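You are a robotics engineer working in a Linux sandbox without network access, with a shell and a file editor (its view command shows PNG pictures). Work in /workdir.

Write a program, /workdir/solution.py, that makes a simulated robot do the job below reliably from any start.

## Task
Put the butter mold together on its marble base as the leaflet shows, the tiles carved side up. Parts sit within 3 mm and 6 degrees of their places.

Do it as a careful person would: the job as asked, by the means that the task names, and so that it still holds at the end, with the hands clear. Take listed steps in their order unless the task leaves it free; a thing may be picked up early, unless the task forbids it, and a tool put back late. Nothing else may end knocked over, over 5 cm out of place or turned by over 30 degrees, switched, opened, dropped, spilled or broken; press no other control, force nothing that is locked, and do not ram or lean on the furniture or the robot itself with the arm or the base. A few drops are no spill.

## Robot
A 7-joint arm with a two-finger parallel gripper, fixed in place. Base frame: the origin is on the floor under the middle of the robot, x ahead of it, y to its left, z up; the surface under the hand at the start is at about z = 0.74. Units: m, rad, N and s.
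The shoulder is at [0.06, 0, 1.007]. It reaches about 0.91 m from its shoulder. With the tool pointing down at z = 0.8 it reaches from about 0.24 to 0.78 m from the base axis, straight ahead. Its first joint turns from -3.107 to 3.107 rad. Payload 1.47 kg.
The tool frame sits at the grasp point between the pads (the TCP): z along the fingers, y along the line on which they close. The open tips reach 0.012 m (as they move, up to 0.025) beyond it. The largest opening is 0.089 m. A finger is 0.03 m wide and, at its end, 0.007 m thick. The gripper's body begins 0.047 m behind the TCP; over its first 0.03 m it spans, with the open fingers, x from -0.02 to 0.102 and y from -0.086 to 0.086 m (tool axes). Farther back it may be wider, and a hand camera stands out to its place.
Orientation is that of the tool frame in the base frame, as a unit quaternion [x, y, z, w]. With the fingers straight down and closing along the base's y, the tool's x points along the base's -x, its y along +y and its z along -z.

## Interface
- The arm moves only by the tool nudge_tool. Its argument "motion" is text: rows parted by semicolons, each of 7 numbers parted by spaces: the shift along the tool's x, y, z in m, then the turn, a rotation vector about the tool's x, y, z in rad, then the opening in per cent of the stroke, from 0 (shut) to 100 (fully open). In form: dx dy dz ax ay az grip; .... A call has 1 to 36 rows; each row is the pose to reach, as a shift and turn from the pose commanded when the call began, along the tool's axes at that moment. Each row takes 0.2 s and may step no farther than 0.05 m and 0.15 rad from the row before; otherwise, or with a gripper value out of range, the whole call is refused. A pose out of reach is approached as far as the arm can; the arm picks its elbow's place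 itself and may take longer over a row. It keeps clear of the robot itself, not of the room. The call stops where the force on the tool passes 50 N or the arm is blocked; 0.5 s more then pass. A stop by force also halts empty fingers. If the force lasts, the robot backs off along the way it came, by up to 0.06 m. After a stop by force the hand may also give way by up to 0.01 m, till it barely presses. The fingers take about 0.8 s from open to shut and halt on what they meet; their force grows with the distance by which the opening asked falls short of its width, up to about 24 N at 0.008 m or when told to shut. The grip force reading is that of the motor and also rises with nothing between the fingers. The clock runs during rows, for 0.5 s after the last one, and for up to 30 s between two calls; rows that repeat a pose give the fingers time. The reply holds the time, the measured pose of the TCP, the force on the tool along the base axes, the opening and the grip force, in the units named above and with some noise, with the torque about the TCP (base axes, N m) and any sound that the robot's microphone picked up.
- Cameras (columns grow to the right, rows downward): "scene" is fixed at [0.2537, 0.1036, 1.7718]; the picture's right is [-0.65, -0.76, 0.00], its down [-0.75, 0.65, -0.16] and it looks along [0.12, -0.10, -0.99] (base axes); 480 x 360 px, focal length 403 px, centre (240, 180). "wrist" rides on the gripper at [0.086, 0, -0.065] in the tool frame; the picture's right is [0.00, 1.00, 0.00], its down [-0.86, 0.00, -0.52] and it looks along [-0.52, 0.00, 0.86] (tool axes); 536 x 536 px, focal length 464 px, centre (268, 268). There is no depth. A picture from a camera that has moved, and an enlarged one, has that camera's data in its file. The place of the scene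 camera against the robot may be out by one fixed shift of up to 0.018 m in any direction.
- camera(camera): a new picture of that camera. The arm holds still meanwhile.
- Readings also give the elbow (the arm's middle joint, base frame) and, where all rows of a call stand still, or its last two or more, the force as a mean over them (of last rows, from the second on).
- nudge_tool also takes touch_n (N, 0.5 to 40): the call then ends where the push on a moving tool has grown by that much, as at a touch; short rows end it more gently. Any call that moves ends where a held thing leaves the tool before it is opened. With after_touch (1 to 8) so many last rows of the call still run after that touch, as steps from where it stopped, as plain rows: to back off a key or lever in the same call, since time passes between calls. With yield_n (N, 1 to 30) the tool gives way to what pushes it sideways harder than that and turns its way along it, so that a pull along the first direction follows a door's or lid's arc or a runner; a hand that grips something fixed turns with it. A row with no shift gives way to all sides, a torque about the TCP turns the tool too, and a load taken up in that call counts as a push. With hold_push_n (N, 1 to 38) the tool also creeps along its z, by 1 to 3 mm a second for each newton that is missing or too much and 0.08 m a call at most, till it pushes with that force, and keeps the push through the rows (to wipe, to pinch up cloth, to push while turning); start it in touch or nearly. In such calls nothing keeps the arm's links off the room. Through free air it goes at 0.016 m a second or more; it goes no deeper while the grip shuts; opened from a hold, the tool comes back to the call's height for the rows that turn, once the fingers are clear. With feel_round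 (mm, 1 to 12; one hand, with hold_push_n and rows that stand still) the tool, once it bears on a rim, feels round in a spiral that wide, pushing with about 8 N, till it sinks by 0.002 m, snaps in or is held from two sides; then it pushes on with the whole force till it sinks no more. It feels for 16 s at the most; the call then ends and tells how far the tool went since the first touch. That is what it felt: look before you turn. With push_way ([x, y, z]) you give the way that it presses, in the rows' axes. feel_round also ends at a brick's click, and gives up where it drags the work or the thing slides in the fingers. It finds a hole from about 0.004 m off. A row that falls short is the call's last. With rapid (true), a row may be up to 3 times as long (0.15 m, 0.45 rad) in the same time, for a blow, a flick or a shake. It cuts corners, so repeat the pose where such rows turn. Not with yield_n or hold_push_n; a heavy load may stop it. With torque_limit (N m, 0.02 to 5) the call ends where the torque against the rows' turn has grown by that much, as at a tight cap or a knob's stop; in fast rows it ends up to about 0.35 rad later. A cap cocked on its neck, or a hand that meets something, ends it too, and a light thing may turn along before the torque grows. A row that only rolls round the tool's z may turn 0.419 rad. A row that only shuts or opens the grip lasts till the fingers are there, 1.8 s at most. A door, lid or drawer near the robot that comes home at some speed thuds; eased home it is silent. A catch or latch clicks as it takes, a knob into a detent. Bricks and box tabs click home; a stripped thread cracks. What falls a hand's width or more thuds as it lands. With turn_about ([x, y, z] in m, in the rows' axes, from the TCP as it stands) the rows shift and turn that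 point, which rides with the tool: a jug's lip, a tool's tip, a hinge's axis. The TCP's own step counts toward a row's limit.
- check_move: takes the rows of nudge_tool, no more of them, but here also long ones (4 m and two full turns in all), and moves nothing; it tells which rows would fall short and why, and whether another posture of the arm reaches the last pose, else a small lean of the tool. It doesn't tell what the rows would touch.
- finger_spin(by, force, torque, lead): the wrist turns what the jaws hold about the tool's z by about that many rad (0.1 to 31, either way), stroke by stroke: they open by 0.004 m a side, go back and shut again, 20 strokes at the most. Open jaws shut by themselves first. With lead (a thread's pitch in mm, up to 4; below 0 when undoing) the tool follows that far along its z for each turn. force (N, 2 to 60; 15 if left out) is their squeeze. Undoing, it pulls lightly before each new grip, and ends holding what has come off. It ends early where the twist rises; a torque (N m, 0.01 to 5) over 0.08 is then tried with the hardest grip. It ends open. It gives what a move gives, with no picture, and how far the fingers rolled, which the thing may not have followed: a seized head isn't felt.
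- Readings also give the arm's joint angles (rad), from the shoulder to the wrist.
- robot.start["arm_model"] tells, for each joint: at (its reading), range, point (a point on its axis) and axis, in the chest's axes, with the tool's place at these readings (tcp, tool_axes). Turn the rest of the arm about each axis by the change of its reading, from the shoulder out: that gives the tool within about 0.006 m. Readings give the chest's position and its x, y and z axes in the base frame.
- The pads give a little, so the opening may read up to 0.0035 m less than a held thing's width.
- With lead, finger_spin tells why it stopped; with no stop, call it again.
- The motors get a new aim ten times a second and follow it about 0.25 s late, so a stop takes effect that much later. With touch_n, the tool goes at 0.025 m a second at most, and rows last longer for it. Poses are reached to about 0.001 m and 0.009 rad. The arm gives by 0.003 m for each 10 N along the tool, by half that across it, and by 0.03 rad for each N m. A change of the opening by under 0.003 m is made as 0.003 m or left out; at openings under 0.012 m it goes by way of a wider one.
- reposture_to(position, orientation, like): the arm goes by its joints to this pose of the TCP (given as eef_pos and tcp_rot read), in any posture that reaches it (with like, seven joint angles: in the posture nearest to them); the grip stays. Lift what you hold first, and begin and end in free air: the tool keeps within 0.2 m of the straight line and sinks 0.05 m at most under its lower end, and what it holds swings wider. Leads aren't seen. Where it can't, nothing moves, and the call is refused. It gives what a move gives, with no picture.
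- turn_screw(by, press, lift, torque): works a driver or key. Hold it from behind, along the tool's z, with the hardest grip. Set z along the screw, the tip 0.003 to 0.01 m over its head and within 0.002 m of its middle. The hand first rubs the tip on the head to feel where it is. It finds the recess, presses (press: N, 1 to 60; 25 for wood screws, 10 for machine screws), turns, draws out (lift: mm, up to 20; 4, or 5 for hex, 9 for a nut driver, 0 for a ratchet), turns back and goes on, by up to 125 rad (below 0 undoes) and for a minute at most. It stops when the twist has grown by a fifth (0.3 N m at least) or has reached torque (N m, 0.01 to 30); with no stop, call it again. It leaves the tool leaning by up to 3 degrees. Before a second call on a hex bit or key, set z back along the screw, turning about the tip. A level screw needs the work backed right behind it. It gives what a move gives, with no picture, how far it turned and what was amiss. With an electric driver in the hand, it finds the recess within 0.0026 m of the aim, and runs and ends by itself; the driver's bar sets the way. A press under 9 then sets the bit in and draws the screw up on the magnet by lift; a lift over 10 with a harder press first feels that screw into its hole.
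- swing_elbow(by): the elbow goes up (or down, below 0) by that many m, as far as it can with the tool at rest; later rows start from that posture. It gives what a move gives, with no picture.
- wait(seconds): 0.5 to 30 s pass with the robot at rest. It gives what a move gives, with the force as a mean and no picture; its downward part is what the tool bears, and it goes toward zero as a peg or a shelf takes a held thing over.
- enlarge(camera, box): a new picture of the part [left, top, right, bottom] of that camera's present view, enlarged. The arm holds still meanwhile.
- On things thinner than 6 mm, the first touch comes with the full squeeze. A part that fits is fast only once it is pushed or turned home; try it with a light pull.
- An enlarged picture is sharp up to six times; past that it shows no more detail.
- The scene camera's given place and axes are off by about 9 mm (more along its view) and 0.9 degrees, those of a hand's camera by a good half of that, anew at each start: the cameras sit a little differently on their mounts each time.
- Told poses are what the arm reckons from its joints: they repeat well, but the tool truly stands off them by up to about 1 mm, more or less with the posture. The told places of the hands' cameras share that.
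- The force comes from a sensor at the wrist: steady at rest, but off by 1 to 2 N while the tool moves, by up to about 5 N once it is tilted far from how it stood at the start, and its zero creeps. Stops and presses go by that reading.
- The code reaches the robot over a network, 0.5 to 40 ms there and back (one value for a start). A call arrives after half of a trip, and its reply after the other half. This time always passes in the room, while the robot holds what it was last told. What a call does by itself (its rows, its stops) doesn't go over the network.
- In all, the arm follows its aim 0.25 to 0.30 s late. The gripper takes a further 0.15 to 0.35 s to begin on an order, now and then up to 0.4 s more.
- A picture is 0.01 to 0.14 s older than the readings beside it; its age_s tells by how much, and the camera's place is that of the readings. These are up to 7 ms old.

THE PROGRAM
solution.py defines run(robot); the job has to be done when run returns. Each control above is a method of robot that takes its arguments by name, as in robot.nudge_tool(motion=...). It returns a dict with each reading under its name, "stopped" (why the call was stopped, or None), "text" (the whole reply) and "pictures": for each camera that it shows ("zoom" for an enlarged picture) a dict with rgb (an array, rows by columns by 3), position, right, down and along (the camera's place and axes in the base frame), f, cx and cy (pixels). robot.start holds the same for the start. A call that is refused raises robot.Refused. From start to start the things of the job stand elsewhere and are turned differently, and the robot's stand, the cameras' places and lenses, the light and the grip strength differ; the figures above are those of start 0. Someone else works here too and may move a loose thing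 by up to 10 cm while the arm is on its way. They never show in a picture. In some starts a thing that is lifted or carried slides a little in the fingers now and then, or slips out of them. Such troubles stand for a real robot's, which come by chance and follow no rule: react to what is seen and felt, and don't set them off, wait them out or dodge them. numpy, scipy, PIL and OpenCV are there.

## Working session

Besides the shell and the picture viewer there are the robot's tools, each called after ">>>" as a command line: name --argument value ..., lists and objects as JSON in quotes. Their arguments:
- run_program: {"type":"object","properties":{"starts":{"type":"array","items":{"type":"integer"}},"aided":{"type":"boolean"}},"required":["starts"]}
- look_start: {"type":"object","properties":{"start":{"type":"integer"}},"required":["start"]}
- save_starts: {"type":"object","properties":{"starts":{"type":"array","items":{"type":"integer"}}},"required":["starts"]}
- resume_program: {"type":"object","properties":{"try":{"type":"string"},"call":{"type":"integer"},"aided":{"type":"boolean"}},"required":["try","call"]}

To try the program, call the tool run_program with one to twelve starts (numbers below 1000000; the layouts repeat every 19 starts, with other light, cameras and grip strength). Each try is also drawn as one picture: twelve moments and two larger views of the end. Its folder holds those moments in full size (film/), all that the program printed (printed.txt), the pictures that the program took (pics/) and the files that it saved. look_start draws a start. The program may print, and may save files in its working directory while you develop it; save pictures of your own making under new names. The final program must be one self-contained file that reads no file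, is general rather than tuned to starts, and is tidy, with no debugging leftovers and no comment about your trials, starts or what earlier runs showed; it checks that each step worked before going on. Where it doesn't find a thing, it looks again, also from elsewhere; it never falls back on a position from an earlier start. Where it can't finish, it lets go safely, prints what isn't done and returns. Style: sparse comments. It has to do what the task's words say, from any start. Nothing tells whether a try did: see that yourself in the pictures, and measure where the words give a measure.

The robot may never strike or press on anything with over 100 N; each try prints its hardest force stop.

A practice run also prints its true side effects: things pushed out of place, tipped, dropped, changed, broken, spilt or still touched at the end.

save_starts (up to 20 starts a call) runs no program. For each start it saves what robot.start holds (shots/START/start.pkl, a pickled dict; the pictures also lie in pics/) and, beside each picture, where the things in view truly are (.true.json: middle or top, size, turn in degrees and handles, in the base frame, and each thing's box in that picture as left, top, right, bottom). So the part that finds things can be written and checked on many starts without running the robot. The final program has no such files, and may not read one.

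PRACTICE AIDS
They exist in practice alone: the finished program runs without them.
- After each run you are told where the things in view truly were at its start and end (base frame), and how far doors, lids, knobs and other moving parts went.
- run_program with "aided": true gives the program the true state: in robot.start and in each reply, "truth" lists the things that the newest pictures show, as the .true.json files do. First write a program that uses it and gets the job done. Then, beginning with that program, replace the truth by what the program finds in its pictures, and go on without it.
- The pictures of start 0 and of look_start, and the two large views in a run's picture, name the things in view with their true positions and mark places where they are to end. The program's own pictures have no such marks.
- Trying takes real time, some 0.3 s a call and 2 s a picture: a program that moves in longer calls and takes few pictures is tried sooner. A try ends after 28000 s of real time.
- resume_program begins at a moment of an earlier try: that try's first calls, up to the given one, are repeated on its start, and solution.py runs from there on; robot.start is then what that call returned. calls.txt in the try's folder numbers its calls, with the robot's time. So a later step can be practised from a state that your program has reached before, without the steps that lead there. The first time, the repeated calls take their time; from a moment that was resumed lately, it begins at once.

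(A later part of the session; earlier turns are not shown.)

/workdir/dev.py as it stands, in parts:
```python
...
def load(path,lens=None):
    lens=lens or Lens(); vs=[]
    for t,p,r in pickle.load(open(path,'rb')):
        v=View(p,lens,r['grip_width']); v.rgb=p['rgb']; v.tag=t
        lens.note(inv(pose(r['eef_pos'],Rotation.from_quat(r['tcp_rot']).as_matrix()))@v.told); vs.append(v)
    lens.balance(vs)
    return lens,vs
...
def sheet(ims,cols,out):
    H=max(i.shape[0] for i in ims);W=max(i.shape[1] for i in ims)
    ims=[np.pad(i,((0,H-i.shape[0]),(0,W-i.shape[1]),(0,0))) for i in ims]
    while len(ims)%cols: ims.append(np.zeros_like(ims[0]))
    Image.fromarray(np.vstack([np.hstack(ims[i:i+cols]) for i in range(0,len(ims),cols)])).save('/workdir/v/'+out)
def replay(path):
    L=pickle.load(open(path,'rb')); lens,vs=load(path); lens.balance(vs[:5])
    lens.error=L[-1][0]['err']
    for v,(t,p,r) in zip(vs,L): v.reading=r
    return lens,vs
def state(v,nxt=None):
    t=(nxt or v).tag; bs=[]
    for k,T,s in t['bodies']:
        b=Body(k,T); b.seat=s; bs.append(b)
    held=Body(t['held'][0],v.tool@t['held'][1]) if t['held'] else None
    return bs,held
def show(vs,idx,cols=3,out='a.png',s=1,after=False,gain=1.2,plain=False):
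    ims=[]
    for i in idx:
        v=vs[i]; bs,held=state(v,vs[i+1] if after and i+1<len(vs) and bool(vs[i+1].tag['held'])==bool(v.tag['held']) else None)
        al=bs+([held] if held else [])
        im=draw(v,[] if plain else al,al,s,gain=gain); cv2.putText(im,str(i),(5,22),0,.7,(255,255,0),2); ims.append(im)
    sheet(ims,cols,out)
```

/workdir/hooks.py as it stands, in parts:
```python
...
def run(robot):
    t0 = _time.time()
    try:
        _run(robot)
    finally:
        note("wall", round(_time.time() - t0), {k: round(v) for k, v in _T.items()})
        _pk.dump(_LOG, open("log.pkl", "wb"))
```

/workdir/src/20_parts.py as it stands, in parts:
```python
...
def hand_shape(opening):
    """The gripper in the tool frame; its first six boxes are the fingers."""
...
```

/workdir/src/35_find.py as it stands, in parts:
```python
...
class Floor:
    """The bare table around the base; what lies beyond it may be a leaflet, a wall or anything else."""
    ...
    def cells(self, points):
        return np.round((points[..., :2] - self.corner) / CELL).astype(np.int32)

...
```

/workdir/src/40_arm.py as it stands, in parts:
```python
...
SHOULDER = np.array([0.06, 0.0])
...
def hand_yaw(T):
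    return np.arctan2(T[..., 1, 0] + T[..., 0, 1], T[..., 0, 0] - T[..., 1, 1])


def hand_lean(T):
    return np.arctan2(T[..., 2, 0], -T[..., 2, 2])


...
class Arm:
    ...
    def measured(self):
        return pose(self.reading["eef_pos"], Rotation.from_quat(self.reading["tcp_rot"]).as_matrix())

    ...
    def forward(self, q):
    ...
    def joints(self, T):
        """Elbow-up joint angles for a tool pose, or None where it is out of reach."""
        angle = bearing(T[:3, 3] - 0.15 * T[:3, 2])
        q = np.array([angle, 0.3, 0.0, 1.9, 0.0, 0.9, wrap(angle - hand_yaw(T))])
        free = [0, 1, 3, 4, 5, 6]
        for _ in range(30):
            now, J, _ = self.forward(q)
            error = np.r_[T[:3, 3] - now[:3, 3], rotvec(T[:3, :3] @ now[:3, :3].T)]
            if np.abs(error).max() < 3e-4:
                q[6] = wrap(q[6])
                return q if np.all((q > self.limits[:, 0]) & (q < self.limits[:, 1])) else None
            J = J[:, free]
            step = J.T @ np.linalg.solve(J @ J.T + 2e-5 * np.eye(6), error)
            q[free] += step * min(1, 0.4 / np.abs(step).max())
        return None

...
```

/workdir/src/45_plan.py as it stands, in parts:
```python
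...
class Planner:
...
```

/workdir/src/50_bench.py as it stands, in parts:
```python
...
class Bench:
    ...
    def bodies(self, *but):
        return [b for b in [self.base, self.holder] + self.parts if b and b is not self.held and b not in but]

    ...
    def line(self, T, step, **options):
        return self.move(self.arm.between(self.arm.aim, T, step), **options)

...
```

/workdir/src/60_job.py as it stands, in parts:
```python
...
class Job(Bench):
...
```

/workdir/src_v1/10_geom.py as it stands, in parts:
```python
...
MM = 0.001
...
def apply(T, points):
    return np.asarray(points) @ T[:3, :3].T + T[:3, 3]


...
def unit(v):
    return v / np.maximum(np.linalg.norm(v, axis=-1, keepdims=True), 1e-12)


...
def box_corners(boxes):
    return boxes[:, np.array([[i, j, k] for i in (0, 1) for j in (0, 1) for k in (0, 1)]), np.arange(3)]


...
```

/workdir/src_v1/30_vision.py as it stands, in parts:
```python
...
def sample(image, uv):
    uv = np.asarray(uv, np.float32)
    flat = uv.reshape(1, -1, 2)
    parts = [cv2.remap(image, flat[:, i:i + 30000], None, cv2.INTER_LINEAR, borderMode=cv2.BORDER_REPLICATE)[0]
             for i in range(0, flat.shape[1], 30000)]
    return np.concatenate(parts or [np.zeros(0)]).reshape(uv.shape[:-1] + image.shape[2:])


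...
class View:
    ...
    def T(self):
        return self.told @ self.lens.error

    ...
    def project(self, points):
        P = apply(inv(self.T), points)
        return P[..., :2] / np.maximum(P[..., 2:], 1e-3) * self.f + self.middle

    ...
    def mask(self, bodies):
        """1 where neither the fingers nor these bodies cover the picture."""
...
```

>>> run_program --starts '[19,21,23,29,31,34,36,37]'

```text
start 19: the program ran to its end; ended at 390 s after 225 calls; force stops 0; side effects: none; picture: runs/015_start19/film.png
truly, at the start (base frame, m): marble mold base middle [0.471, 0.004, 0.758], turned -94.0 degrees; carved tile middle [0.552, -0.174, 0.748], turned 75.0 degrees; carved tile middle [0.481, 0.208, 0.748], turned 116.0 degrees; carved tile middle [0.63, -0.015, 0.748], turned 13.0 degrees; grooved side middle [0.368, 0.326, 0.764], turned -80.0 degrees; grooved side middle [0.304, 0.261, 0.764], turned 84.0 degrees; end board middle [0.448, -0.19, 0.769], turned -112.0 degrees; end board middle [0.434, -0.227, 0.769], turned -112.0 degrees; thin divider middle [0.419, -0.264, 0.769], turned -112.0 degrees; thin divider middle [0.404, -0.302, 0.769], turned -112.0 degrees; pinned clamp middle [0.359, -0.06, 0.755], turned -175.0 degrees; pinned clamp middle [0.631, -0.238, 0.755], turned -146.0 degrees; triple presser middle [0.305, 0.037, 0.769], turned 95.0 degrees; slotted holder middle [0.412, -0.283, 0.748], turned -112.0 degrees
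truly, at the end (base frame, m): marble mold base middle [0.461, 0.001, 0.758], turned -94.0 degrees; grooved side middle [0.489, -0.001, 0.786], turned -94.0 degrees; grooved side middle [0.434, 0.003, 0.786], turned 86.0 degrees; end board middle [0.456, -0.071, 0.786], turned -94.0 degrees; end board middle [0.466, 0.073, 0.786], turned -94.0 degrees; thin divider middle [0.459, -0.022, 0.786], turned -94.0 degrees; thin divider middle [0.463, 0.024, 0.786], turned -94.0 degrees; pinned clamp middle [0.467, 0.09, 0.807], turned -93.0 degrees; pinned clamp middle [0.455, -0.087, 0.807], turned -94.0 degrees; triple presser middle [0.461, 0.001, 0.804], turned 86.0 degrees; leaflet middle [0.776, 0.036, 0.873], turned -92.0 degrees; slotted holder middle [0.412, -0.282, 0.748], turned -112.0 degrees
truly, parts that move: red mailer right inner wall turns from 90 (shut) to 0 (open) degrees: 0 at the start, 0 to 0 on the way, 0 at the end; red mailer right wall top turns from 90 (shut) to 0 (open) degrees: 0 at the start, 0 to 0 on the way, 0 at the end

start 21: the program ran to its end; ended at 621 s after 327 calls; force stops 1, the hardest at 50 N; side effects: none; picture: runs/015_start21/film.png
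truly, at the start (base frame, m): marble mold base middle [0.354, 0.524, 0.758], turned -139.0 degrees; carved tile middle [0.56, 0.407, 0.748], turned -129.0 degrees; carved tile middle [0.128, 0.467, 0.748], turned -35.0 degrees; carved tile middle [0.202, 0.56, 0.748], turned 161.0 degrees; grooved side middle [0.249, 0.342, 0.764], turned 117.0 degrees; grooved side middle [0.159, 0.732, 0.764], turned -87.0 degrees; end board middle [0.493, 0.32, 0.769], turned -38.0 degrees; end board middle [0.525, 0.296, 0.769], turned -38.0 degrees; thin divider middle [0.556, 0.271, 0.769], turned -38.0 degrees; thin divider middle [0.588, 0.247, 0.769], turned -38.0 degrees; pinned clamp middle [0.709, 0.301, 0.755], turned 74.0 degrees; pinned clamp middle [0.638, 0.132, 0.755], turned 69.0 degrees; triple presser middle [0.518, 0.116, 0.769], turned -18.0 degrees; slotted holder middle [0.572, 0.259, 0.748], turned -38.0 degrees
truly, at the end (base frame, m): marble mold base middle [0.353, 0.521, 0.758], turned -139.0 degrees; carved tile middle [0.389, 0.552, 0.767], turned 131.0 degrees; carved tile middle [0.317, 0.491, 0.767], turned -139.0 degrees; carved tile middle [0.353, 0.522, 0.767], turned 41.0 degrees; grooved side middle [0.335, 0.542, 0.786], turned 41.0 degrees; grooved side middle [0.371, 0.501, 0.786], turned -139.0 degrees; end board middle [0.298, 0.474, 0.786], turned 41.0 degrees; end board middle [0.408, 0.569, 0.786], turned 41.0 degrees; thin divider middle [0.335, 0.506, 0.786], turned 41.0 degrees; thin divider middle [0.371, 0.538, 0.786], turned 41.0 degrees; pinned clamp middle [0.42, 0.58, 0.807], turned 41.0 degrees; pinned clamp middle [0.638, 0.132, 0.755], turned 69.0 degrees; triple presser middle [0.518, 0.116, 0.769], turned -18.0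 degrees; slotted holder middle [0.572, 0.259, 0.748], turned -38.0 degrees
truly, parts that move: red mailer right inner wall turns from 90 (shut) to 0 (open) degrees: 0 at the start, 0 to 0 on the way, 0 at the end
Not finished, because a pinned clamp cannot be grasped where it lies. Still to be placed: 1 x pinned clamp, 1 x triple presser.

start 23: the program ran to its end; ended at 388 s after 216 calls; force stops 0; side effects: none; picture: runs/015_start23/film.png
truly, at the start (base frame, m): marble mold base middle [0.373, -0.017, 0.758], turned -85.0 degrees; carved tile middle [0.235, 0.102, 0.748], turned -53.0 degrees; carved tile middle [0.267, 0.005, 0.748], turned -91.0 degrees; carved tile middle [0.538, 0.099, 0.748], turned 107.0 degrees; grooved side middle [0.548, 0.335, 0.764], turned 37.0 degrees; end board middle [0.45, -0.18, 0.769], turned -90.0 degrees; end board middle [0.45, -0.22, 0.769], turned -90.0 degrees; thin divider middle [0.45, -0.26, 0.769], turned -90.0 degrees; thin divider middle [0.45, -0.3, 0.769], turned -90.0 degrees; pinned clamp middle [0.548, -0.082, 0.755], turned 9.0 degrees; pinned clamp middle [0.549, -0.392, 0.755], turned -162.0 degrees; triple presser middle [0.323, -0.289, 0.769], turned 139.0 degrees; leaflet middle [0.745, -0.072, 0.873], turned -98.0 degrees; slotted holder middle [0.45, -0.28, 0.748], turned -90.0 degrees
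truly, at the end (base frame, m): marble mold base middle [0.362, -0.015, 0.758], turned -80.0 degrees; carved tile middle [0.354, 0.032, 0.767], turned 10.0 degrees; carved tile middle [0.362, -0.015, 0.767], turned 10.0 degrees; carved tile middle [0.37, -0.061, 0.767], turned -170.0 degrees; grooved side middle [0.389, -0.01, 0.786], turned -80.0 degrees; grooved side middle [0.335, -0.019, 0.786], turned 99.0 degrees; end board middle [0.35, 0.057, 0.786], turned -81.0 degrees; end board middle [0.374, -0.086, 0.786], turned -80.0 degrees; pinned clamp middle [0.347, 0.073, 0.807], turned 99.0 degrees; pinned clamp middle [0.537, -0.392, 0.746], turned -155.0 degrees; triple presser middle [0.323, -0.289, 0.769], turned 139.0 degrees; slotted holder middle [0.449, -0.276, 0.748], turned -90.0 degrees; leaflet middle [0.745, -0.072, 0.873], turned -98.0 degrees
truly, parts that move: red mailer right inner wall turns from 90 (shut) to 0 (open) degrees: 0 at the start, 0 to 0 on the way, 0 at the end; red mailer right lid wing turns from 90 (shut) to 0 (open) degrees: 0 at the start, 0 to 0 on the way, 0 at the end; red mailer right wall top turns from 90 (shut) to 0 (open) degrees: 0 at the start, 0 to 0 on the way, 0 at the end; red mailer right back ear turns from 90 (shut) to 0 (open) degrees: 0 at the start, 0 to 0 on the way, 0 at the end; red mailer right outer wall turns from 90 (shut) to 0 (open) degrees: -0 at the start, -0 to -0 on the way, -0 at the end
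Not finished, because a pinned clamp cannot be grasped where it lies. Still to be placed: 1 x pinned clamp, 1 x triple presser.

start 29: the program ran to its end; ended at 400 s after 241 calls; force stops 0; side effects: none; picture: runs/015_start29/film.png
truly, at the start (base frame, m): marble mold base middle [0.425, -0.045, 0.758], turned -93.0 degrees; carved tile middle [0.675, 0.092, 0.748], turned 131.0 degrees; carved tile middle [0.243, 0.15, 0.748], turned 50.0 degrees; carved tile middle [0.469, -0.221, 0.748], turned 25.0 degrees; grooved side middle [0.496, 0.205, 0.764], turned -113.0 degrees; grooved side middle [0.286, -0.187, 0.764], turned 96.0 degrees; end board middle [0.493, -0.321, 0.769], turned -112.0 degrees; end board middle [0.478, -0.358, 0.769], turned -112.0 degrees; thin divider middle [0.463, -0.395, 0.769], turned -112.0 degrees; thin divider middle [0.448, -0.432, 0.769], turned -112.0 degrees; pinned clamp middle [0.405, -0.22, 0.755], turned 2.0 degrees; pinned clamp middle [0.526, -0.429, 0.755], turned 81.0 degrees; triple presser middle [0.288, -0.438, 0.769], turned 51.0 degrees; thyme box middle [0.399, 0.405, 0.749], turned 175.0 degrees
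truly, at the end (base frame, m): marble mold base middle [0.42, -0.045, 0.758], turned -92.0 degrees; grooved side middle [0.447, -0.046, 0.786], turned -92.0 degrees; grooved side middle [0.392, -0.044, 0.786], turned 88.0 degrees; end board middle [0.422, 0.028, 0.786], turned -92.0 degrees; end board middle [0.417, -0.117, 0.786], turned -92.0 degrees; thin divider middle [0.42, -0.022, 0.786], turned -92.0 degrees; thin divider middle [0.419, -0.068, 0.786], turned -92.0 degrees; pinned clamp middle [0.416, -0.134, 0.807], turned 88.0 degrees; pinned clamp middle [0.526, -0.429, 0.755], turned 81.0 degrees; triple presser middle [0.288, -0.438, 0.769], turned 51.0 degrees; slotted holder middle [0.456, -0.413, 0.748], turned -112.0 degrees; leaflet middle [0.709, -0.226, 0.873], turned -94.0 degrees
truly, parts that move: red mailer right inner wall turns from 90 (shut) to 0 (open) degrees: 0 at the start, 0 to 0 on the way, 0 at the end; red mailer right wall top turns from 90 (shut) to 0 (open) degrees: 0 at the start, 0 to 0 on the way, 0 at the end
Not finished, because a pinned clamp cannot be grasped where it lies. Still to be placed: 1 x pinned clamp, 1 x triple presser.

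start 31: the program ran to its end; ended at 451 s after 257 calls; force stops 0; side effects: none; picture: runs/015_start31/film.png
truly, at the start (base frame, m): marble mold base middle [0.407, 0.451, 0.758], turned -117.0 degrees; carved tile middle [0.248, 0.502, 0.748], turned 130.0 degrees; carved tile middle [0.344, 0.654, 0.748], turned 169.0 degrees; carved tile middle [0.294, 0.775, 0.748], turned -51.0 degrees; grooved side middle [0.269, 0.318, 0.764], turned 122.0 degrees; grooved side middle [0.107, 0.543, 0.764], turned 167.0 degrees; end board middle [0.557, 0.338, 0.769], turned -53.0 degrees; end board middle [0.581, 0.306, 0.769], turned -53.0 degrees; thin divider middle [0.605, 0.274, 0.769], turned -53.0 degrees; thin divider middle [0.629, 0.242, 0.769], turned -53.0 degrees; pinned clamp middle [0.608, 0.415, 0.755], turned -9.0 degrees; pinned clamp middle [0.614, 0.172, 0.758], turned 140.0 degrees; triple presser middle [0.448, 0.185, 0.769], turned 21.0 degrees; slotted holder middle [0.617, 0.258, 0.748], turned -53.0 degrees
truly, at the end (base frame, m): marble mold base middle [0.407, 0.447, 0.758], turned -118.0 degrees; grooved side middle [0.432, 0.434, 0.786], turned -118.0 degrees; grooved side middle [0.383, 0.46, 0.786], turned 62.0 degrees; end board middle [0.441, 0.511, 0.786], turned 62.0 degrees; end board middle [0.374, 0.383, 0.786], turned 62.0 degrees; thin divider middle [0.418, 0.468, 0.786], turned 62.0 degrees; thin divider middle [0.396, 0.426, 0.786], turned 62.0 degrees; pinned clamp middle [0.449, 0.526, 0.807], turned 62.0 degrees; pinned clamp middle [0.366, 0.368, 0.807], turned -118.0 degrees; triple presser middle [0.408, 0.447, 0.804], turned 62.0 degrees; leaflet middle [0.611, 0.626, 0.873],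 turned -45.0 degrees; slotted holder middle [0.616, 0.259, 0.748], turned -53.0 degrees
truly, parts that move: red mailer right inner wall turns from 90 (shut) to 0 (open) degrees: 0 at the start, 0 to 0 on the way, 0 at the end; red mailer right wall top turns from 90 (shut) to 0 (open) degrees: 0 at the start, 0 to 0 on the way, 0 at the end

start 34: the program ran to its end; ended at 129 s after 78 calls; force stops 0; side effects: none; picture: runs/015_start34/film.png
truly, at the start (base frame, m): marble mold base middle [0.322, 0.4, 0.758], turned -49.0 degrees; carved tile middle [0.212, 0.603, 0.748], turned 11.0 degrees; carved tile middle [0.21, 0.304, 0.748], turned -161.0 degrees; carved tile middle [0.275, 0.795, 0.748], turned -9.0 degrees; grooved side middle [0.067, 0.468, 0.764], turned -27.0 degrees; grooved side middle [0.342, 0.579, 0.764], turned -52.0 degrees; end board middle [0.512, 0.292, 0.769], turned -32.0 degrees; end board middle [0.546, 0.271, 0.769], turned -32.0 degrees; thin divider middle [0.58, 0.25, 0.769], turned -32.0 degrees; thin divider middle [0.613, 0.228, 0.769], turned -32.0 degrees; pinned clamp middle [0.507, 0.063, 0.755], turned -127.0 degrees; pinned clamp middle [0.498, 0.191, 0.755], turned -160.0 degrees; triple presser middle [0.417, 0.15, 0.769], turned -23.0 degrees
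truly, at the end (base frame, m): marble mold base middle [0.322, 0.4, 0.758], turned -49.0 degrees; carved tile middle [0.29, 0.435, 0.767], turned 41.0 degrees; carved tile middle [0.352, 0.365, 0.767], turned -139.0 degrees; carved tile middle [0.371, 0.791, 0.748], turned -10.0 degrees; grooved side middle [0.067, 0.468, 0.764], turned -27.0 degrees; grooved side middle [0.342, 0.579, 0.764], turned -52.0 degrees; end board middle [0.512, 0.292, 0.769], turned -32.0 degrees; end board middle [0.546, 0.271, 0.769], turned -32.0 degrees; thin divider middle [0.58, 0.25, 0.769], turned -32.0 degrees; thin divider middle [0.613, 0.228, 0.769], turned -32.0 degrees; pinned clamp middle [0.507, 0.063, 0.755], turned -127.0 degrees; pinned clamp middle [0.498, 0.191, 0.755], turned -160.0 degrees; triple presser middle [0.417, 0.15, 0.769], turned -23.0 degrees; thyme box middle [-0.039, 0.746, 0.749], turned -140.0 degrees; leaflet middle [0.537, 0.605, 0.873], turned -41.0 degrees
truly, parts that move: red mailer right inner wall turns from 90 (shut) to 0 (open) degrees: 0 at the start, 0 to 0 on the way, 0 at the end; red mailer right lid wing turns from 90 (shut) to 0 (open) degrees: 0 at the start, 0 to 0 on the way, 0 at the end
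Not finished, because a carved tile cannot be grasped where it lies. Still to be placed: 1 x carved tile, 2 x grooved side, 2 x end board, 2 x thin divider, 2 x pinned clamp, 1 x triple presser.

start 36: the program ran to its end; ended at 378 s after 220 calls; force stops 0; side effects: none; picture: runs/015_start36/film.png
truly, at the start (base frame, m): marble mold base middle [0.333, 0.489, 0.758], turned -48.0 degrees; carved tile middle [0.274, 0.764, 0.748], turned 169.0 degrees; carved tile middle [0.267, 0.403, 0.748], turned 120.0 degrees; carved tile middle [0.371, 0.641, 0.748], turned 140.0 degrees; grooved side middle [0.134, 0.751, 0.764], turned -34.0 degrees; grooved side middle [0.101, 0.519, 0.764], turned 108.0 degrees; end board middle [0.475, 0.318, 0.769], turned -40.0 degrees; end board middle [0.506, 0.292, 0.769], turned -40.0 degrees; thin divider middle [0.536, 0.267, 0.769], turned -40.0 degrees; thin divider middle [0.567, 0.241, 0.769], turned -40.0 degrees; pinned clamp middle [0.453, 0.581, 0.755], turned -128.0 degrees; pinned clamp middle [0.554, 0.455, 0.755], turned 35.0 degrees; triple presser middle [0.375, 0.223, 0.769], turned 76.0 degrees
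truly, at the end (base frame, m): marble mold base middle [0.332, 0.48, 0.758], turned -48.0 degrees; grooved side middle [0.353, 0.499, 0.786], turned -48.0 degrees; grooved side middle [0.312, 0.462, 0.786], turned 132.0 degrees; end board middle [0.284, 0.534, 0.786], turned -48.0 degrees; end board middle [0.382, 0.427, 0.786], turned -48.0 degrees; thin divider middle [0.349, 0.463, 0.786], turned -48.0 degrees; thin divider middle [0.317, 0.498, 0.786], turned -48.0 degrees; pinned clamp middle [0.273, 0.546, 0.807], turned -48.0 degrees; pinned clamp middle [0.393, 0.415, 0.807], turned 132.0 degrees; triple presser middle [0.332, 0.481, 0.804], turned 132.0 degrees; leaflet middle [0.555, 0.716, 0.873], turned -47.0 degrees; slotted holder middle [0.552, 0.254, 0.748], turned -40.0 degrees

start 37: the program ran to its end; ended at 203 s after 129 calls; force stops 0; side effects: none; picture: runs/015_start37/film.png
truly, at the start (base frame, m): marble mold base middle [0.311, 0.38, 0.758], turned -46.0 degrees; carved tile middle [0.377, 0.575, 0.748], turned -136.0 degrees; carved tile middle [0.351, 0.649, 0.748], turned -71.0 degrees; carved tile middle [0.435, 0.455, 0.748], turned 67.0 degrees; grooved side middle [0.168, 0.712, 0.764], turned 123.0 degrees; grooved side middle [0.117, 0.576, 0.764], turned -37.0 degrees; end board middle [0.567, 0.388, 0.769], turned -32.0 degrees; end board middle [0.601, 0.368, 0.769], turned -32.0 degrees; thin divider middle [0.635, 0.347, 0.769], turned -32.0 degrees; thin divider middle [0.669, 0.326, 0.769], turned -32.0 degrees; pinned clamp middle [0.51, 0.264, 0.755], turned 144.0 degrees; pinned clamp middle [0.444, 0.215, 0.755], turned -84.0 degrees; triple presser middle [0.581, 0.149, 0.769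], turned -166.0 degrees; slotted holder middle [0.652, 0.336, 0.748], turned -32.0 degrees
truly, at the end (base frame, m): marble mold base middle [0.311, 0.38, 0.758], turned -46.0 degrees; carved tile middle [0.31, 0.38, 0.767], turned -46.0 degrees; carved tile middle [0.279, 0.414, 0.767], turned -136.0 degrees; carved tile middle [0.343, 0.347, 0.767], turned 44.0 degrees; grooved side middle [0.331, 0.399, 0.786], turned -46.0 degrees; grooved side middle [0.291, 0.361, 0.786], turned 134.0 degrees; end board middle [0.567, 0.388, 0.769], turned -32.0 degrees; end board middle [0.601, 0.368, 0.769], turned -32.0 degrees; thin divider middle [0.635, 0.347, 0.769], turned -32.0 degrees; thin divider middle [0.669, 0.326, 0.769], turned -32.0 degrees; pinned clamp middle [0.51, 0.264, 0.755], turned 144.0 degrees; pinned clamp middle [0.444, 0.215, 0.755], turned -84.0 degrees; triple presser middle [0.581, 0.149, 0.769], turned -166.0 degrees; slotted holder middle [0.652, 0.336, 0.748], turned -32.0 degrees; leaflet middle [0.622, 0.641, 0.873], turned -49.0 degrees
truly, parts that move: red mailer right inner wall turns from 90 (shut) to 0 (open) degrees: 0 at the start, 0 to 0 on the way, 0 at the end
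Not finished, because a end board was not found. Still to be placed: 2 x end board, 2 x thin divider, 2 x pinned clamp, 1 x triple presser.
```

```bash
cd /workdir; python3 sm.py 015
```

```text
== 015_start34 takes 3 felt  seen 0.73 pinch 0.76 seat 0.97 wall 155 Not finished, because a carved tile cannot be grasped where it lies. Still to be placed: 1 x carved tile, 2 x grooved side, 2 x end board, 2 x thin divider, 2 x pinned clamp, 1 x triple presser.
    [27] tile [274.3 795.4 746.4] seat None cost 3.2 lean 30 t 99.8
    tile[28] wrong width 0.0
    tile[28] hunt tile 0 [0.3 0.8 0.7]
    [31] found tile [370.5 790.2 747.1] up [ 0. -0. 1.] 0.92
== 015_start37 takes 5 felt  seen 0.91 pinch 0.57 seat 0.93 mold 0.64 wall 239 Not finished, because a end board was not found. Still to be placed: 2 x end board, 2 x thin divider, 2 x pinned clamp, 1 x triple presser.
    [15] hunt end 1 None
    [18] hunt end 3 None
    tile[35] pinch 41.2 [-0.7 -0.3 0.1 -1.1 -4.4 -2. ] 0.57 128
== 015_start29 takes 14 felt til,sid,end seen 0.73 pinch 0.26 seat 0.59 mold 0.64 wall 487 Not finished, because a pinned clamp cannot be grasped where it lies. Still to be placed: 1 x pinned clamp, 1 x triple presser.
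    tile[28] wrong width 0.0
    tile[28] hunt tile 0 [0.2 0.2 0.7]
    [31] found tile [244.3 151.1 748.8] up [-0. 0. 1.] 0.99
    tile[32] wrong width 0.0
    tile[32] hunt tile 0 [0.2 0.2 0.7]
    [35] found tile [243.7 150.9 748. ] up [-0. 0. 1.] 0.9
    [35] tile [243.7 150.9 748. ] seat 2 cost 1.5 lean -16 t 135.0
    tile[37] pinch 40.9 [-0.4 0.8 0.8 1.6 -6.9 0.5] 0.54 154
    tile[40] hold 0.43 134 wide [ 0.3 -0. -0.4 -1.2 -4.5 1.6] 0.44 135
    tile[41] seated 0.59 140 free [ -0.3 -0.5 1.6 10.2 -18.6 6. ] 0.8
    clamp[76] pinch 12.0 [-0.1 0.7 0.1 -1.7 1.9 2.1] 0.51 75
    clamp[80] seen [ 4.5 -0.2 -4.1 0.5 -88.7 10.5] 0.87
    clamp[82] pinch 69.2 [-2.3 -0.3 0.6 -2.6 0.4 -3.4] 0.26 174
    clamp[82] hunt clamp 0 [ 0.5 -0.4 0.8]
== 015_start36 takes 12 felt til,div seen 0.69 pinch 0.81 mold 0.61 seat 0.74 wall 493 
    tile[25] seated 0.74 184 free [ 0.8 -0.5 1.8 -6.1 11.8 -1.4] 0.98
    [25] tile [274.4 764.8 748.1] seat 2 cost 1.6 lean 15 t 113.4
    [35] side [133.7 751. 764.7] seat 1 cost 0.8 lean 15 t 162.4
== 015_start23 takes 11 felt til,sid,div,div seen 0.73 pinch 0.71 seat 0.66 mold 0.62 wall 521 Not finished, because a pinned clamp cannot be grasped where it lies. Still to be placed: 1 x pinned clamp, 1 x triple presser.
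    [20] tile [267.6 6.2 747.9] seat 1 cost 1.7 lean -15 t 78.9
    [25] tile [235.1 102.8 747.6] seat 2 cost 2.4 lean -15 t 101.8
    end[52] hold 0.72 114 wide [ 0.1 0. 3.3 -2.6 3.9 0.5] 0.94 114
    divider[61] seen [ 1.5 -3.7 0.1 -1.4 0.1 -5.4] 0.73
    clamp[73] stopped: stopped in row 5: the held thing left the tool; the commanded pose is now the measured one [ 0.5 1.2 -0.5] 0.0
    clamp[73] SLIPPED [ 550. -389.6 804.5]
    clamp[73] hunt clamp 0 [ 0.5 -0.4 0.8]
    [76] found clamp [ 537.6 -390.2 746.3] up [0. 1. 0.] 0.9
== 015_start19 takes 12 felt sid,end,cla seen 0.55 pinch 0.73 seat 0.77 mold 0.64 wall 529 
    [26] tile [629.6 -14.8 748.7] seat 0 cost 1.5 lean 15 t 98.2
== 015_start31 takes 15 felt til,end,div,div seen 0.44 pinch 0.66 seat 0.83 mold 0.64 wall 546 
    [26] tile [293. 775.5 747.8] seat None cost 3.1 lean 30 t 130.6
    tile[29] set down True [0.7 0.5 0.2]
    divider[64] seen [ 4.7 3.3 4.1 38. -29.1 -12. ] 0.6
    divider[65] seen [-0.1 0. 0.1 1.7 0.2 -0.2] 0.44
    divider[65] hunt divider 0 [0.6 0.2 0.8]
    [68] found divider [627.6 243.9 768.1] up [0. 0. 1.] 0.85
== 015_start21 takes 16 felt til,end,div,div,div,div,div,div,div,div seen 0.64 pinch 0.47 mold 0.61 seat 0.87 wall 857 Not finished, because a pinned clamp cannot be grasped where it lies. Still to be placed: 1 x pinned clamp, 1 x triple presser.
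    tile[17] stopped: stopped in row 9: the held thing left the tool; the commanded pose is now the measured one [ 0. -0.4 -1. ] 19.5
    tile[17] SLIPPED [511.5 444.2 828. ]
    tile[17] hunt tile 0 [0.5 0.4 0.8]
    [20] found tile [537.8 424.7 747.8] up [-0. -0. 1.] 0.94
    tile[33] wrong width 0.0
    tile[33] hunt tile 0 [0.5 0.4 0.7]
    [36] found tile [438.1 413.7 748.5] up [-0. -0. 1.] 0.98
    side[50] stopped: stopped in row 5: the held thing left the tool; the commanded pose is now the measured one [ 0.1 -0.6 -0.4] 0.0
    side[50] SLIPPED [160.7 731.5 835.7]
    side[50] hunt side 0 [0.2 0.7 0.8]
    [53] found side [161.5 729.1 763.1] up [0. 0. 1.] 0.89
    divider[74] hold 0.35 96 wide [ 3.3 0.9 7.6 -4.2 -0.8 1.7] 0.8 96
    divider[75] hold 0.46 83 wide [ 2.7 -0.2 10.4 2.8 11.2 -1.5] 0.68 96
    divider[77] hold 0.46 125 wide [-10.2 -0.5 -8.5 3.2 114.5 -1.3] 0.4 78
```

```bash
cd /workdir; cat >> dev.py <<'E'
class FakeRobot:
    def __init__(s,start): s.start=start
def job_at(run,i=-1,nsurvey=16):
    s=int(run.split('start')[1]); lens,vs=replay('runs/%s/log.pkl'%run)
    import os
    st=pickle.load(open('runs/%s/start.pkl'%run if os.path.exists('runs/%s/start.pkl'%run) else 'shots/%d/start.pkl'%(s%19),'rb'))
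    j=Job(FakeRobot(st)); j.lens=lens
    def setb(bs):
        j.base=bs[0]; j.holder=next((b for b in bs if b.kind=='holder'),None); j.parts=[b for b in bs if b.kind not in('base','holder')]
    setb(state(vs[min(nsurvey,len(vs)-1)])[0]); j.table=j.base.T[2,3]
    j.planner=Planner(j.arm,Floor(vs[:nsurvey],j.table,j.base,j.bodies()),j.table)
    setb(state(vs[i])[0]); j.arm.reading=vs[i].reading; j.arm.aim=j.arm.measured()
    return j,vs
def floor_pic(j,extra=()):
    f=j.planner.floor; im=np.zeros(f.distance.shape+(3,),np.uint8); im[f.distance<=0]=200; im[f.distance>0]=(90,60,60)
    for b in j.bodies()+list(extra):
        for c in b.corners: cv2.fillConvexPoly(im,cv2.convexHull(f.cells(c)),(200,120,40) if b.kind not in('base','holder') else (120,120,220))
    cv2.circle(im,tuple(int(v) for v in f.cells(np.r_[SHOULDER,0])),20,(255,255,0),1)
    return np.ascontiguousarray(im.transpose(1,0,2)[::-1,::-1])
def note(*w): print(*w)
E
sed -i 's|        _pk.dump(_LOG, open("log.pkl", "wb"))|        _pk.dump(_LOG, open("log.pkl", "wb"))\n        _pk.dump(dict(robot.start), open("start.pkl", "wb"))|' hooks.py
N=40 python3 sm.py 015 21 | tail -n +14; python3 - <<'E'
exec(open('dev.py').read())
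ims=[]
for r in ('015_start34','015_start37','015_start23','015_start21','015_start29','015_start31'):
    j,vs=job_at(r); im=floor_pic(j)[100:600,100:600].copy(); cv2.putText(im,r,(5,22),0,.7,(255,255,0),2); ims.append(im)
sheet(ims,3,'a.png')
E
```

```text
    divider[75] hold 0.46 83 wide [ 2.7 -0.2 10.4 2.8 11.2 -1.5] 0.68 96
    divider[77] hold 0.46 125 wide [-10.2 -0.5 -8.5 3.2 114.5 -1.3] 0.4 78
    divider[79] hold 0.47 124 wide [ 6. 0.5 -7. -3.7 -1.9 5.3] 0.65 124
    divider[80] hold 0.64 124 wide [ 2.1 0.3 -5.4 -2.2 -58.4 -0.1] 0.71 119
    divider[82] hold 0.24 125 wide [ -9.2 -0.9 -3.7 5. -289.7 0.3] 0.83 77
    divider[87] hold 0.17 86 wide [-11.1 -0.1 -12.8 0.4 141.1 -0. ] 0.57 56
    divider[87] set down True [-0.5 -1.6 21.4]
    divider[88] seen [-16.6 0.6 -9.5 23.8 49. -9.2] 0.83
    divider[90] pinch 5.3 [-0.1 -1. -0.1 -4.1 0.1 -0.9] 0.47 100
    divider[92] hold 0.54 79 wide [-3.8 -0.9 11.2 8.7 11.5 0.1] 0.95 81
    clamp[107] stopped: stopped in row 3: the force on the tool passed its limit at 50 N (the readings are from after the stop); the commanded pose is now the measured one [-0.1 0
    clamp[107] approach stopped [-2.1 -0.1 -2. ] [-4.2 12.1 71.8]
    clamp[107] hunt clamp 0 [0.6 0.1 0.8]
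    [110] found clamp [565.8 260.9 751.8] up [ 0. 1. -0.] 0.89
```

View /workdir/v/a.png

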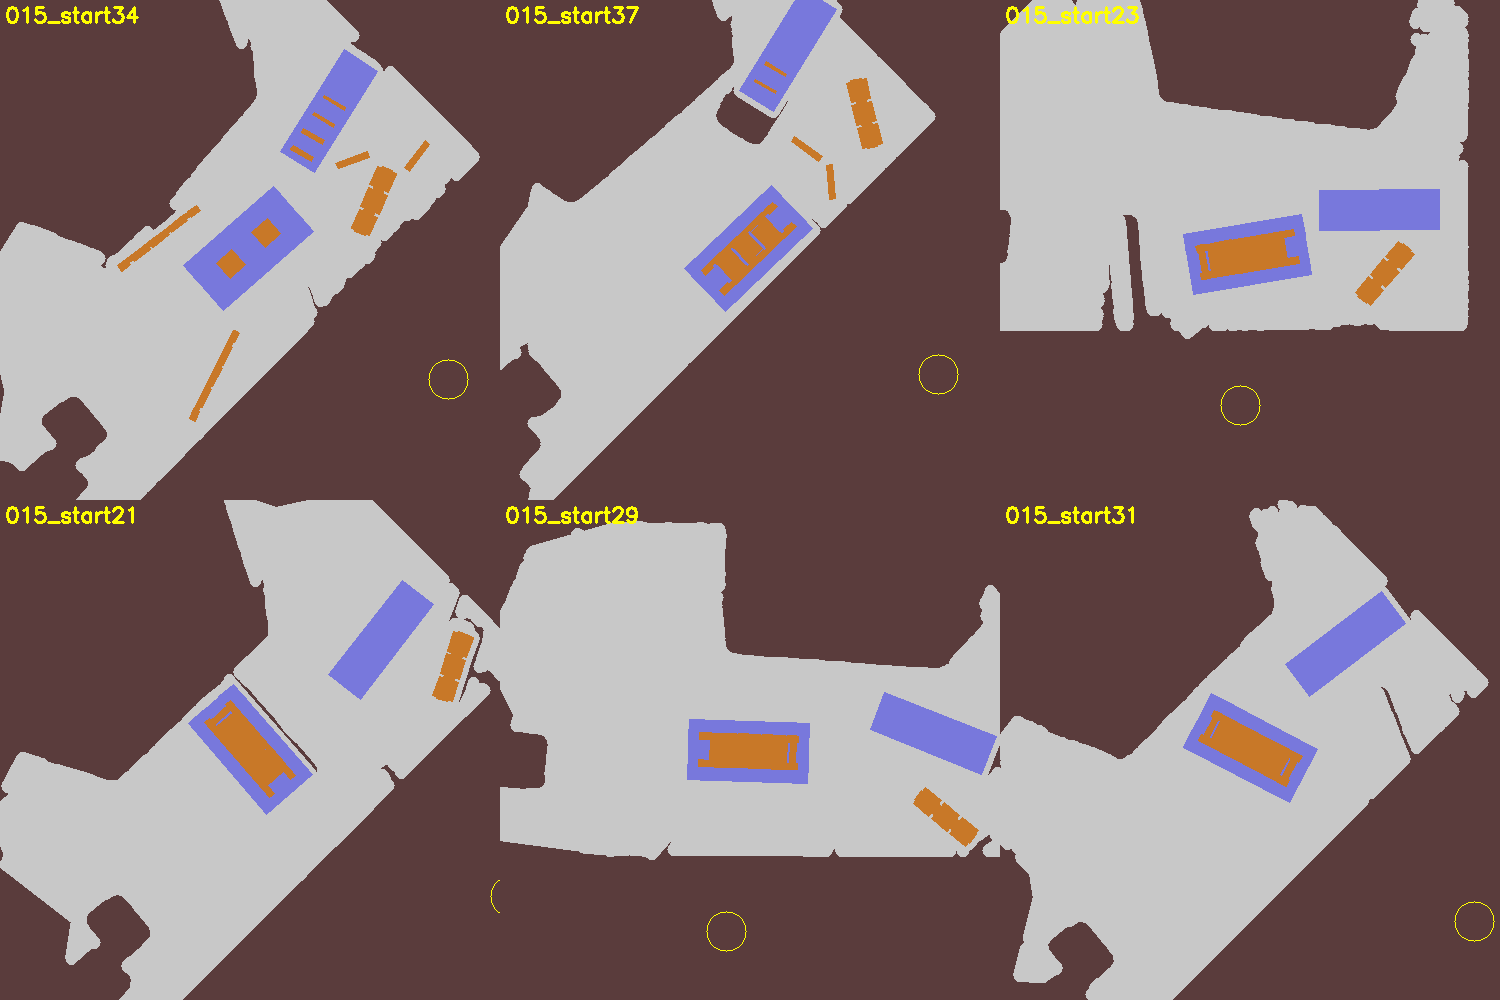

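```bash
cd /workdir; sed -n '/\[106\]/,$p' runs/015_start21/notes.txt | cut -c1-260; tail -22 runs/015_start21/calls.txt | cut -c1-200 | head -14; python3 - <<'E'
exec(open('dev.py').read())
lens,vs=replay('runs/015_start21/log.pkl')
print(vs[107].reading['eef_pos'],np.degrees(hand_yaw(vs[107].tool)),np.degrees(hand_lean(vs[107].tool)),vs[107].reading['joint angles'])
show(vs,[0,1,4,5,107,108,109,110],4,'a.png',plain=True)
Image.open('v/a.png').resize((1608,804)).save('v/a.png')
E
```

```text
[106]   seated 0.87 134 free [  0.7  -0.2  -1.5   2.1 -46.4   2.1] 0.92
[106] clamp [638.7 131.2 755.1] seat 0 cost 0.6 lean 0 t 599.0
[107]   seen [-1.4  0.6 -1.   0.7 -0.7 -7.9] 0.86
[107]   stopped: stopped in row 3: the force on the tool passed its limit at 50 N (the readings are from after the stop); the commanded pose is now the measured one [-0.1  0.1 -0.5] 83.5
[107]   approach stopped [-2.1 -0.1 -2. ] [-4.2 12.1 71.8]
[107]   hunt clamp 0 [0.6 0.1 0.8]
[110]   found clamp [565.8 260.9 751.8] up [ 0.  1. -0.] 0.89
[110] wall 857 {'cam': 49, 'move': 699, 'n': 216, 'sim': 621}
306 589.9 s nudge_tool
307 589.9 s camera
308 591.2 s nudge_tool
309 591.2 s camera
310 592.5 s nudge_tool
311 596.0 s nudge_tool
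312 597.4 s nudge_tool
313 599.0 s nudge_tool
314 599.0 s camera
315 603.4 s nudge_tool
316 603.4 s camera
317 604.6 s nudge_tool
318 605.9 s nudge_tool
319 606.7 s nudge_tool
[0.6336, 0.1418, 0.8703] 71.0541017571989 -0.3211356766943411 [0.199, 0.489, 0.058, 1.672, -0.051, 0.969, -0.962]
```

View /workdir/v/a.png

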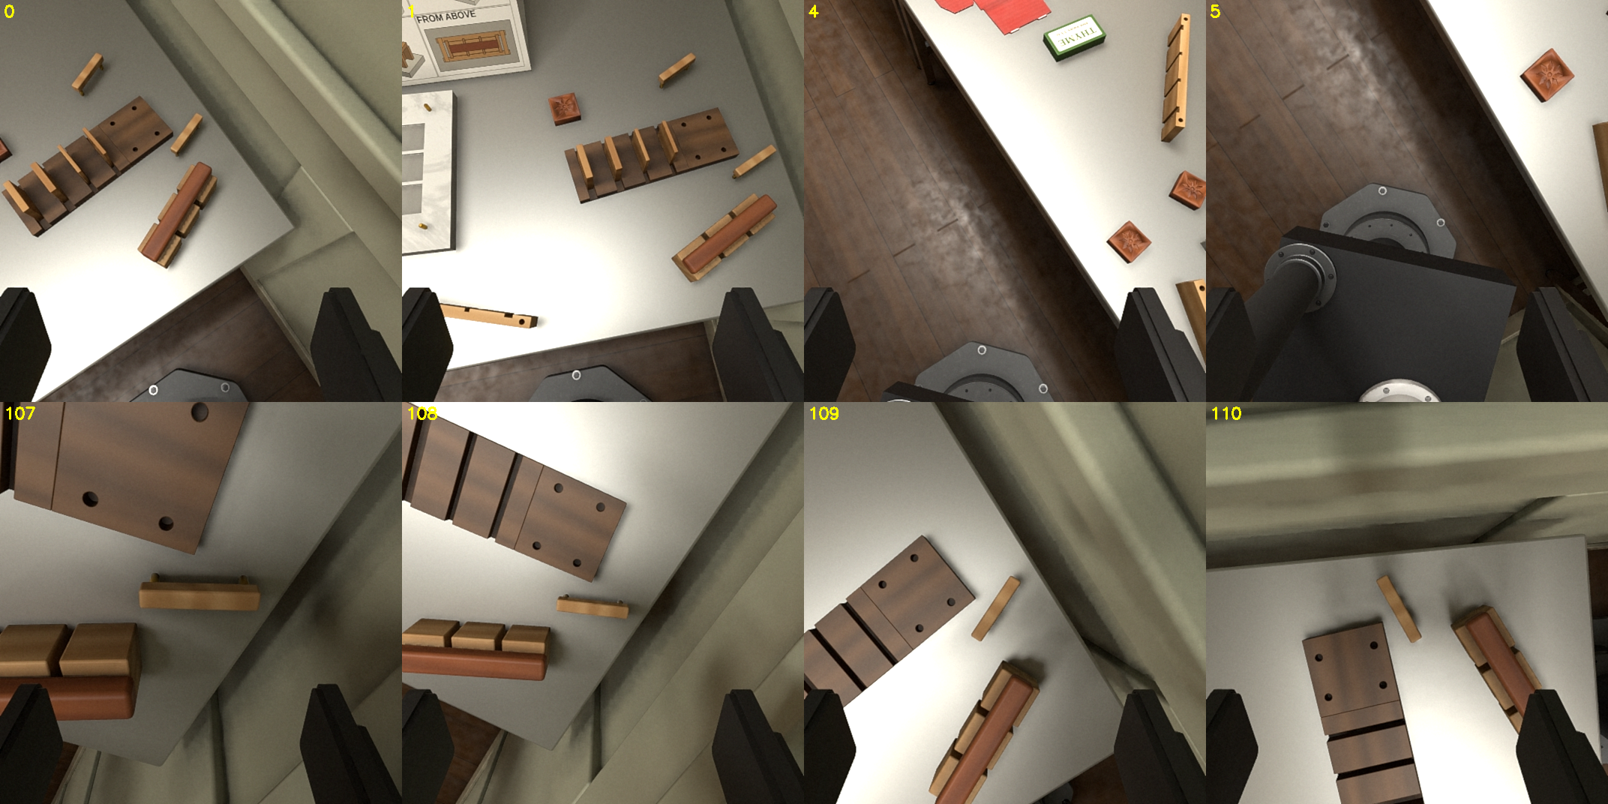

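View /workdir/runs/015_start21/film.png

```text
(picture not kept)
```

```bash
cd /workdir; sed -n '/\[27\]/,/\[36\]/p' runs/015_start29/notes.txt | cut -c1-160; python3 - <<'E'
exec(open('dev.py').read())
lens,vs=replay('runs/015_start29/log.pkl')
for i in (28,29,32,36,37): print(i,np.array(vs[i].reading['eef_pos'])*1000,np.degrees([hand_yaw(vs[i].tool),hand_lean(vs[i].tool)]),vs[i].reading['joint angles'],vs[i].reading['force'])
j,vs=job_at('015_start21',107)
v=vs[107]; print(v.reading['force'],v.reading['torque'],v.reading['grip_width'])
def ground(v,uv,z):
    d=v.T[:3,:3]@np.r_[(np.array(uv)-v.middle)/v.f,1]; return v.T[:3,3]+d*(z-v.T[2,3])/d[2]
s=536/402
a=ground(vs[110],[(1210-1206)*s,(570-402)*s],j.table); b=ground(vs[110],[(1585-1206)*s,(537-402)*s],j.table)
print(a*1000,b*1000); t=unit(b-a); n=np.cross(Z,t); n*=np.sign(n@(a-j.base.centre)); print(n)
for i in (107,108,109,110):
    P=apply(vs[i].tool,box_corners(hand_shape(vs[i].reading['grip_width']).boxes))
    d=(P-a)@n; print(i,[(round(d[k].max()*1000),round((P[k][d[k].argmax()][2]-j.table)*1000)) for k in range(6,10)], 'pivots',(j.arm.forward(np.array(vs[i].reading['joint angles']))[2][4:]-a)@n*1000)
# unwarp the wall: cross-section by plane sweep on edges parallel to the table's edge
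ds=np.arange(-10,130)*MM; hs=np.arange(-150,260)*MM
acc=[];
for i in (0,1,8,108,109,110,9,15):
    v=vs[i]; e=np.zeros((len(hs),len(ds)));c=np.zeros_like(e)
    g=np.log(v.image.mean(2)+10)
    for u in np.linspace(0.03,0.2,18):
        P=a+t*u+ds[None,:,None]*n+hs[:,None,None]*Z; uv=v.project(P); ok=((uv>2)&(uv<533)).all(2)&(sample(v.mask([]).astype(np.float32),uv)>.5)
        e+=sample(g,uv)*ok;c+=ok
    e/=np.maximum(c,1); gy,gx=np.gradient(cv2.GaussianBlur(e,(0,0),.8)); m=np.hypot(gx,gy)*(cv2.erode((c>=c.max()-.5).astype(np.uint8),np.ones((7,7)))>0)
    if c.max()>0: acc.append(np.tanh(m/0.04))
print(len(acc))
im=np.zeros(acc[0].shape+(3,))
for k,m in enumerate(acc): im+=m[...,None]*np.array([(1,0,0),(0,1,0),(0,0,1),(.7,.7,0),(0,.7,.7),(.7,0,.7)][k%6])*.6
im=cv2.resize(np.clip(im[::-1]*255,0,255).astype(np.uint8),None,fx=2.5,fy=2.5)
for d in range(0,130,20): cv2.putText(im,str(d),(int((d+10)*2.5)-5,12),0,.4,(255,255,255)); cv2.line(im,(int((d+10)*2.5),14),(int((d+10)*2.5),24),(255,255,255))
for h in range(-150,260,50): cv2.putText(im,str(h),(0,int((259-h)*2.5)),0,.4,(255,255,255))
Image.fromarray(im).save('v/a.png')
E
```

```text
[27]   seated 0.94 152 free [0.3 0.1 0.6 2.3 8.4 0.2] 0.95
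[27] tile [244.  150.9 746.9] seat 2 cost 1.4 lean 0 t 106.3
[28]   seen [ 0.3 -0.3  1.6 -0.2  3.6  4.9] 0.98
[28]   wrong width 0.0
[28]   hunt tile 0 [0.2 0.2 0.7]
[31]   found tile [244.3 151.1 748.8] up [-0.  0.  1.] 0.99
[31] tile [244.3 151.1 748.8] seat 2 cost 1.4 lean 0 t 120.8
[32]   seen [ 0.   0.1 -0.2  0.8  1.3  2.2] 0.98
[32]   wrong width 0.0
[32]   hunt tile 0 [0.2 0.2 0.7]
[35]   found tile [243.7 150.9 748. ] up [-0.  0.  1.] 0.9
[35] tile [243.7 150.9 748. ] seat 2 cost 1.5 lean -16 t 135.0
[36]   seen [ 0.1  0.1 -0.2  1.  -0.8 -0.1] 0.88
28 [260.3 143.7 861.1] [52.65  0.16] [3.039, 0.883, -2.356, 2.901, 0.681, 1.065, -0.831] [0.7, -0.1, 0.3]
29 [251.5 147.  834.7] [51.64  0.15] [3.06, 0.845, -2.271, 2.95, 0.766, 0.977, -0.808] [-0.1, -0.2, 0.1]
32 [251.5 147.1 834.7] [51.64  0.15] [3.06, 0.845, -2.271, 2.95, 0.766, 0.977, -0.808] [0.0, -0.3, 0.1]
36 [250.3 147.7 829.8] [37.92  0.21] [3.06, 0.836, -2.25, 2.957, 0.785, 0.96, -0.571] [0.1, -0.1, -0.2]
37 [247.  157.1 772.3] [ 51.05 -15.78] [2.667, 0.384, -1.813, 2.791, 0.461, 0.794, -0.489] [0.0, 0.1, 0.1]
[-10.1, 11.6, 1.8] [-0.82, -0.92, 0.55] 0.0828
[809.68 223.1  739.94] [539.73 -42.41 739.94]
[ 0.7  -0.71  0.  ]
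107 [(14, 176), (-10, 178), (5, 217), (-82, 192)] pivots [-106.9  -106.9   -68.66]
108 [(17, 338), (-7, 330), (19, 408), (-80, 374)] pivots [-89.54 -89.54 -57.07]
109 [(-2, 297), (-26, 305), (-23, 348), (-16, 360)] pivots [-167.12 -167.12 -107.78]
110 [(-85, 296), (-77, 304), (-77, 347), (-10, 359)] pivots [-206.66 -206.66 -154.01]
5
```

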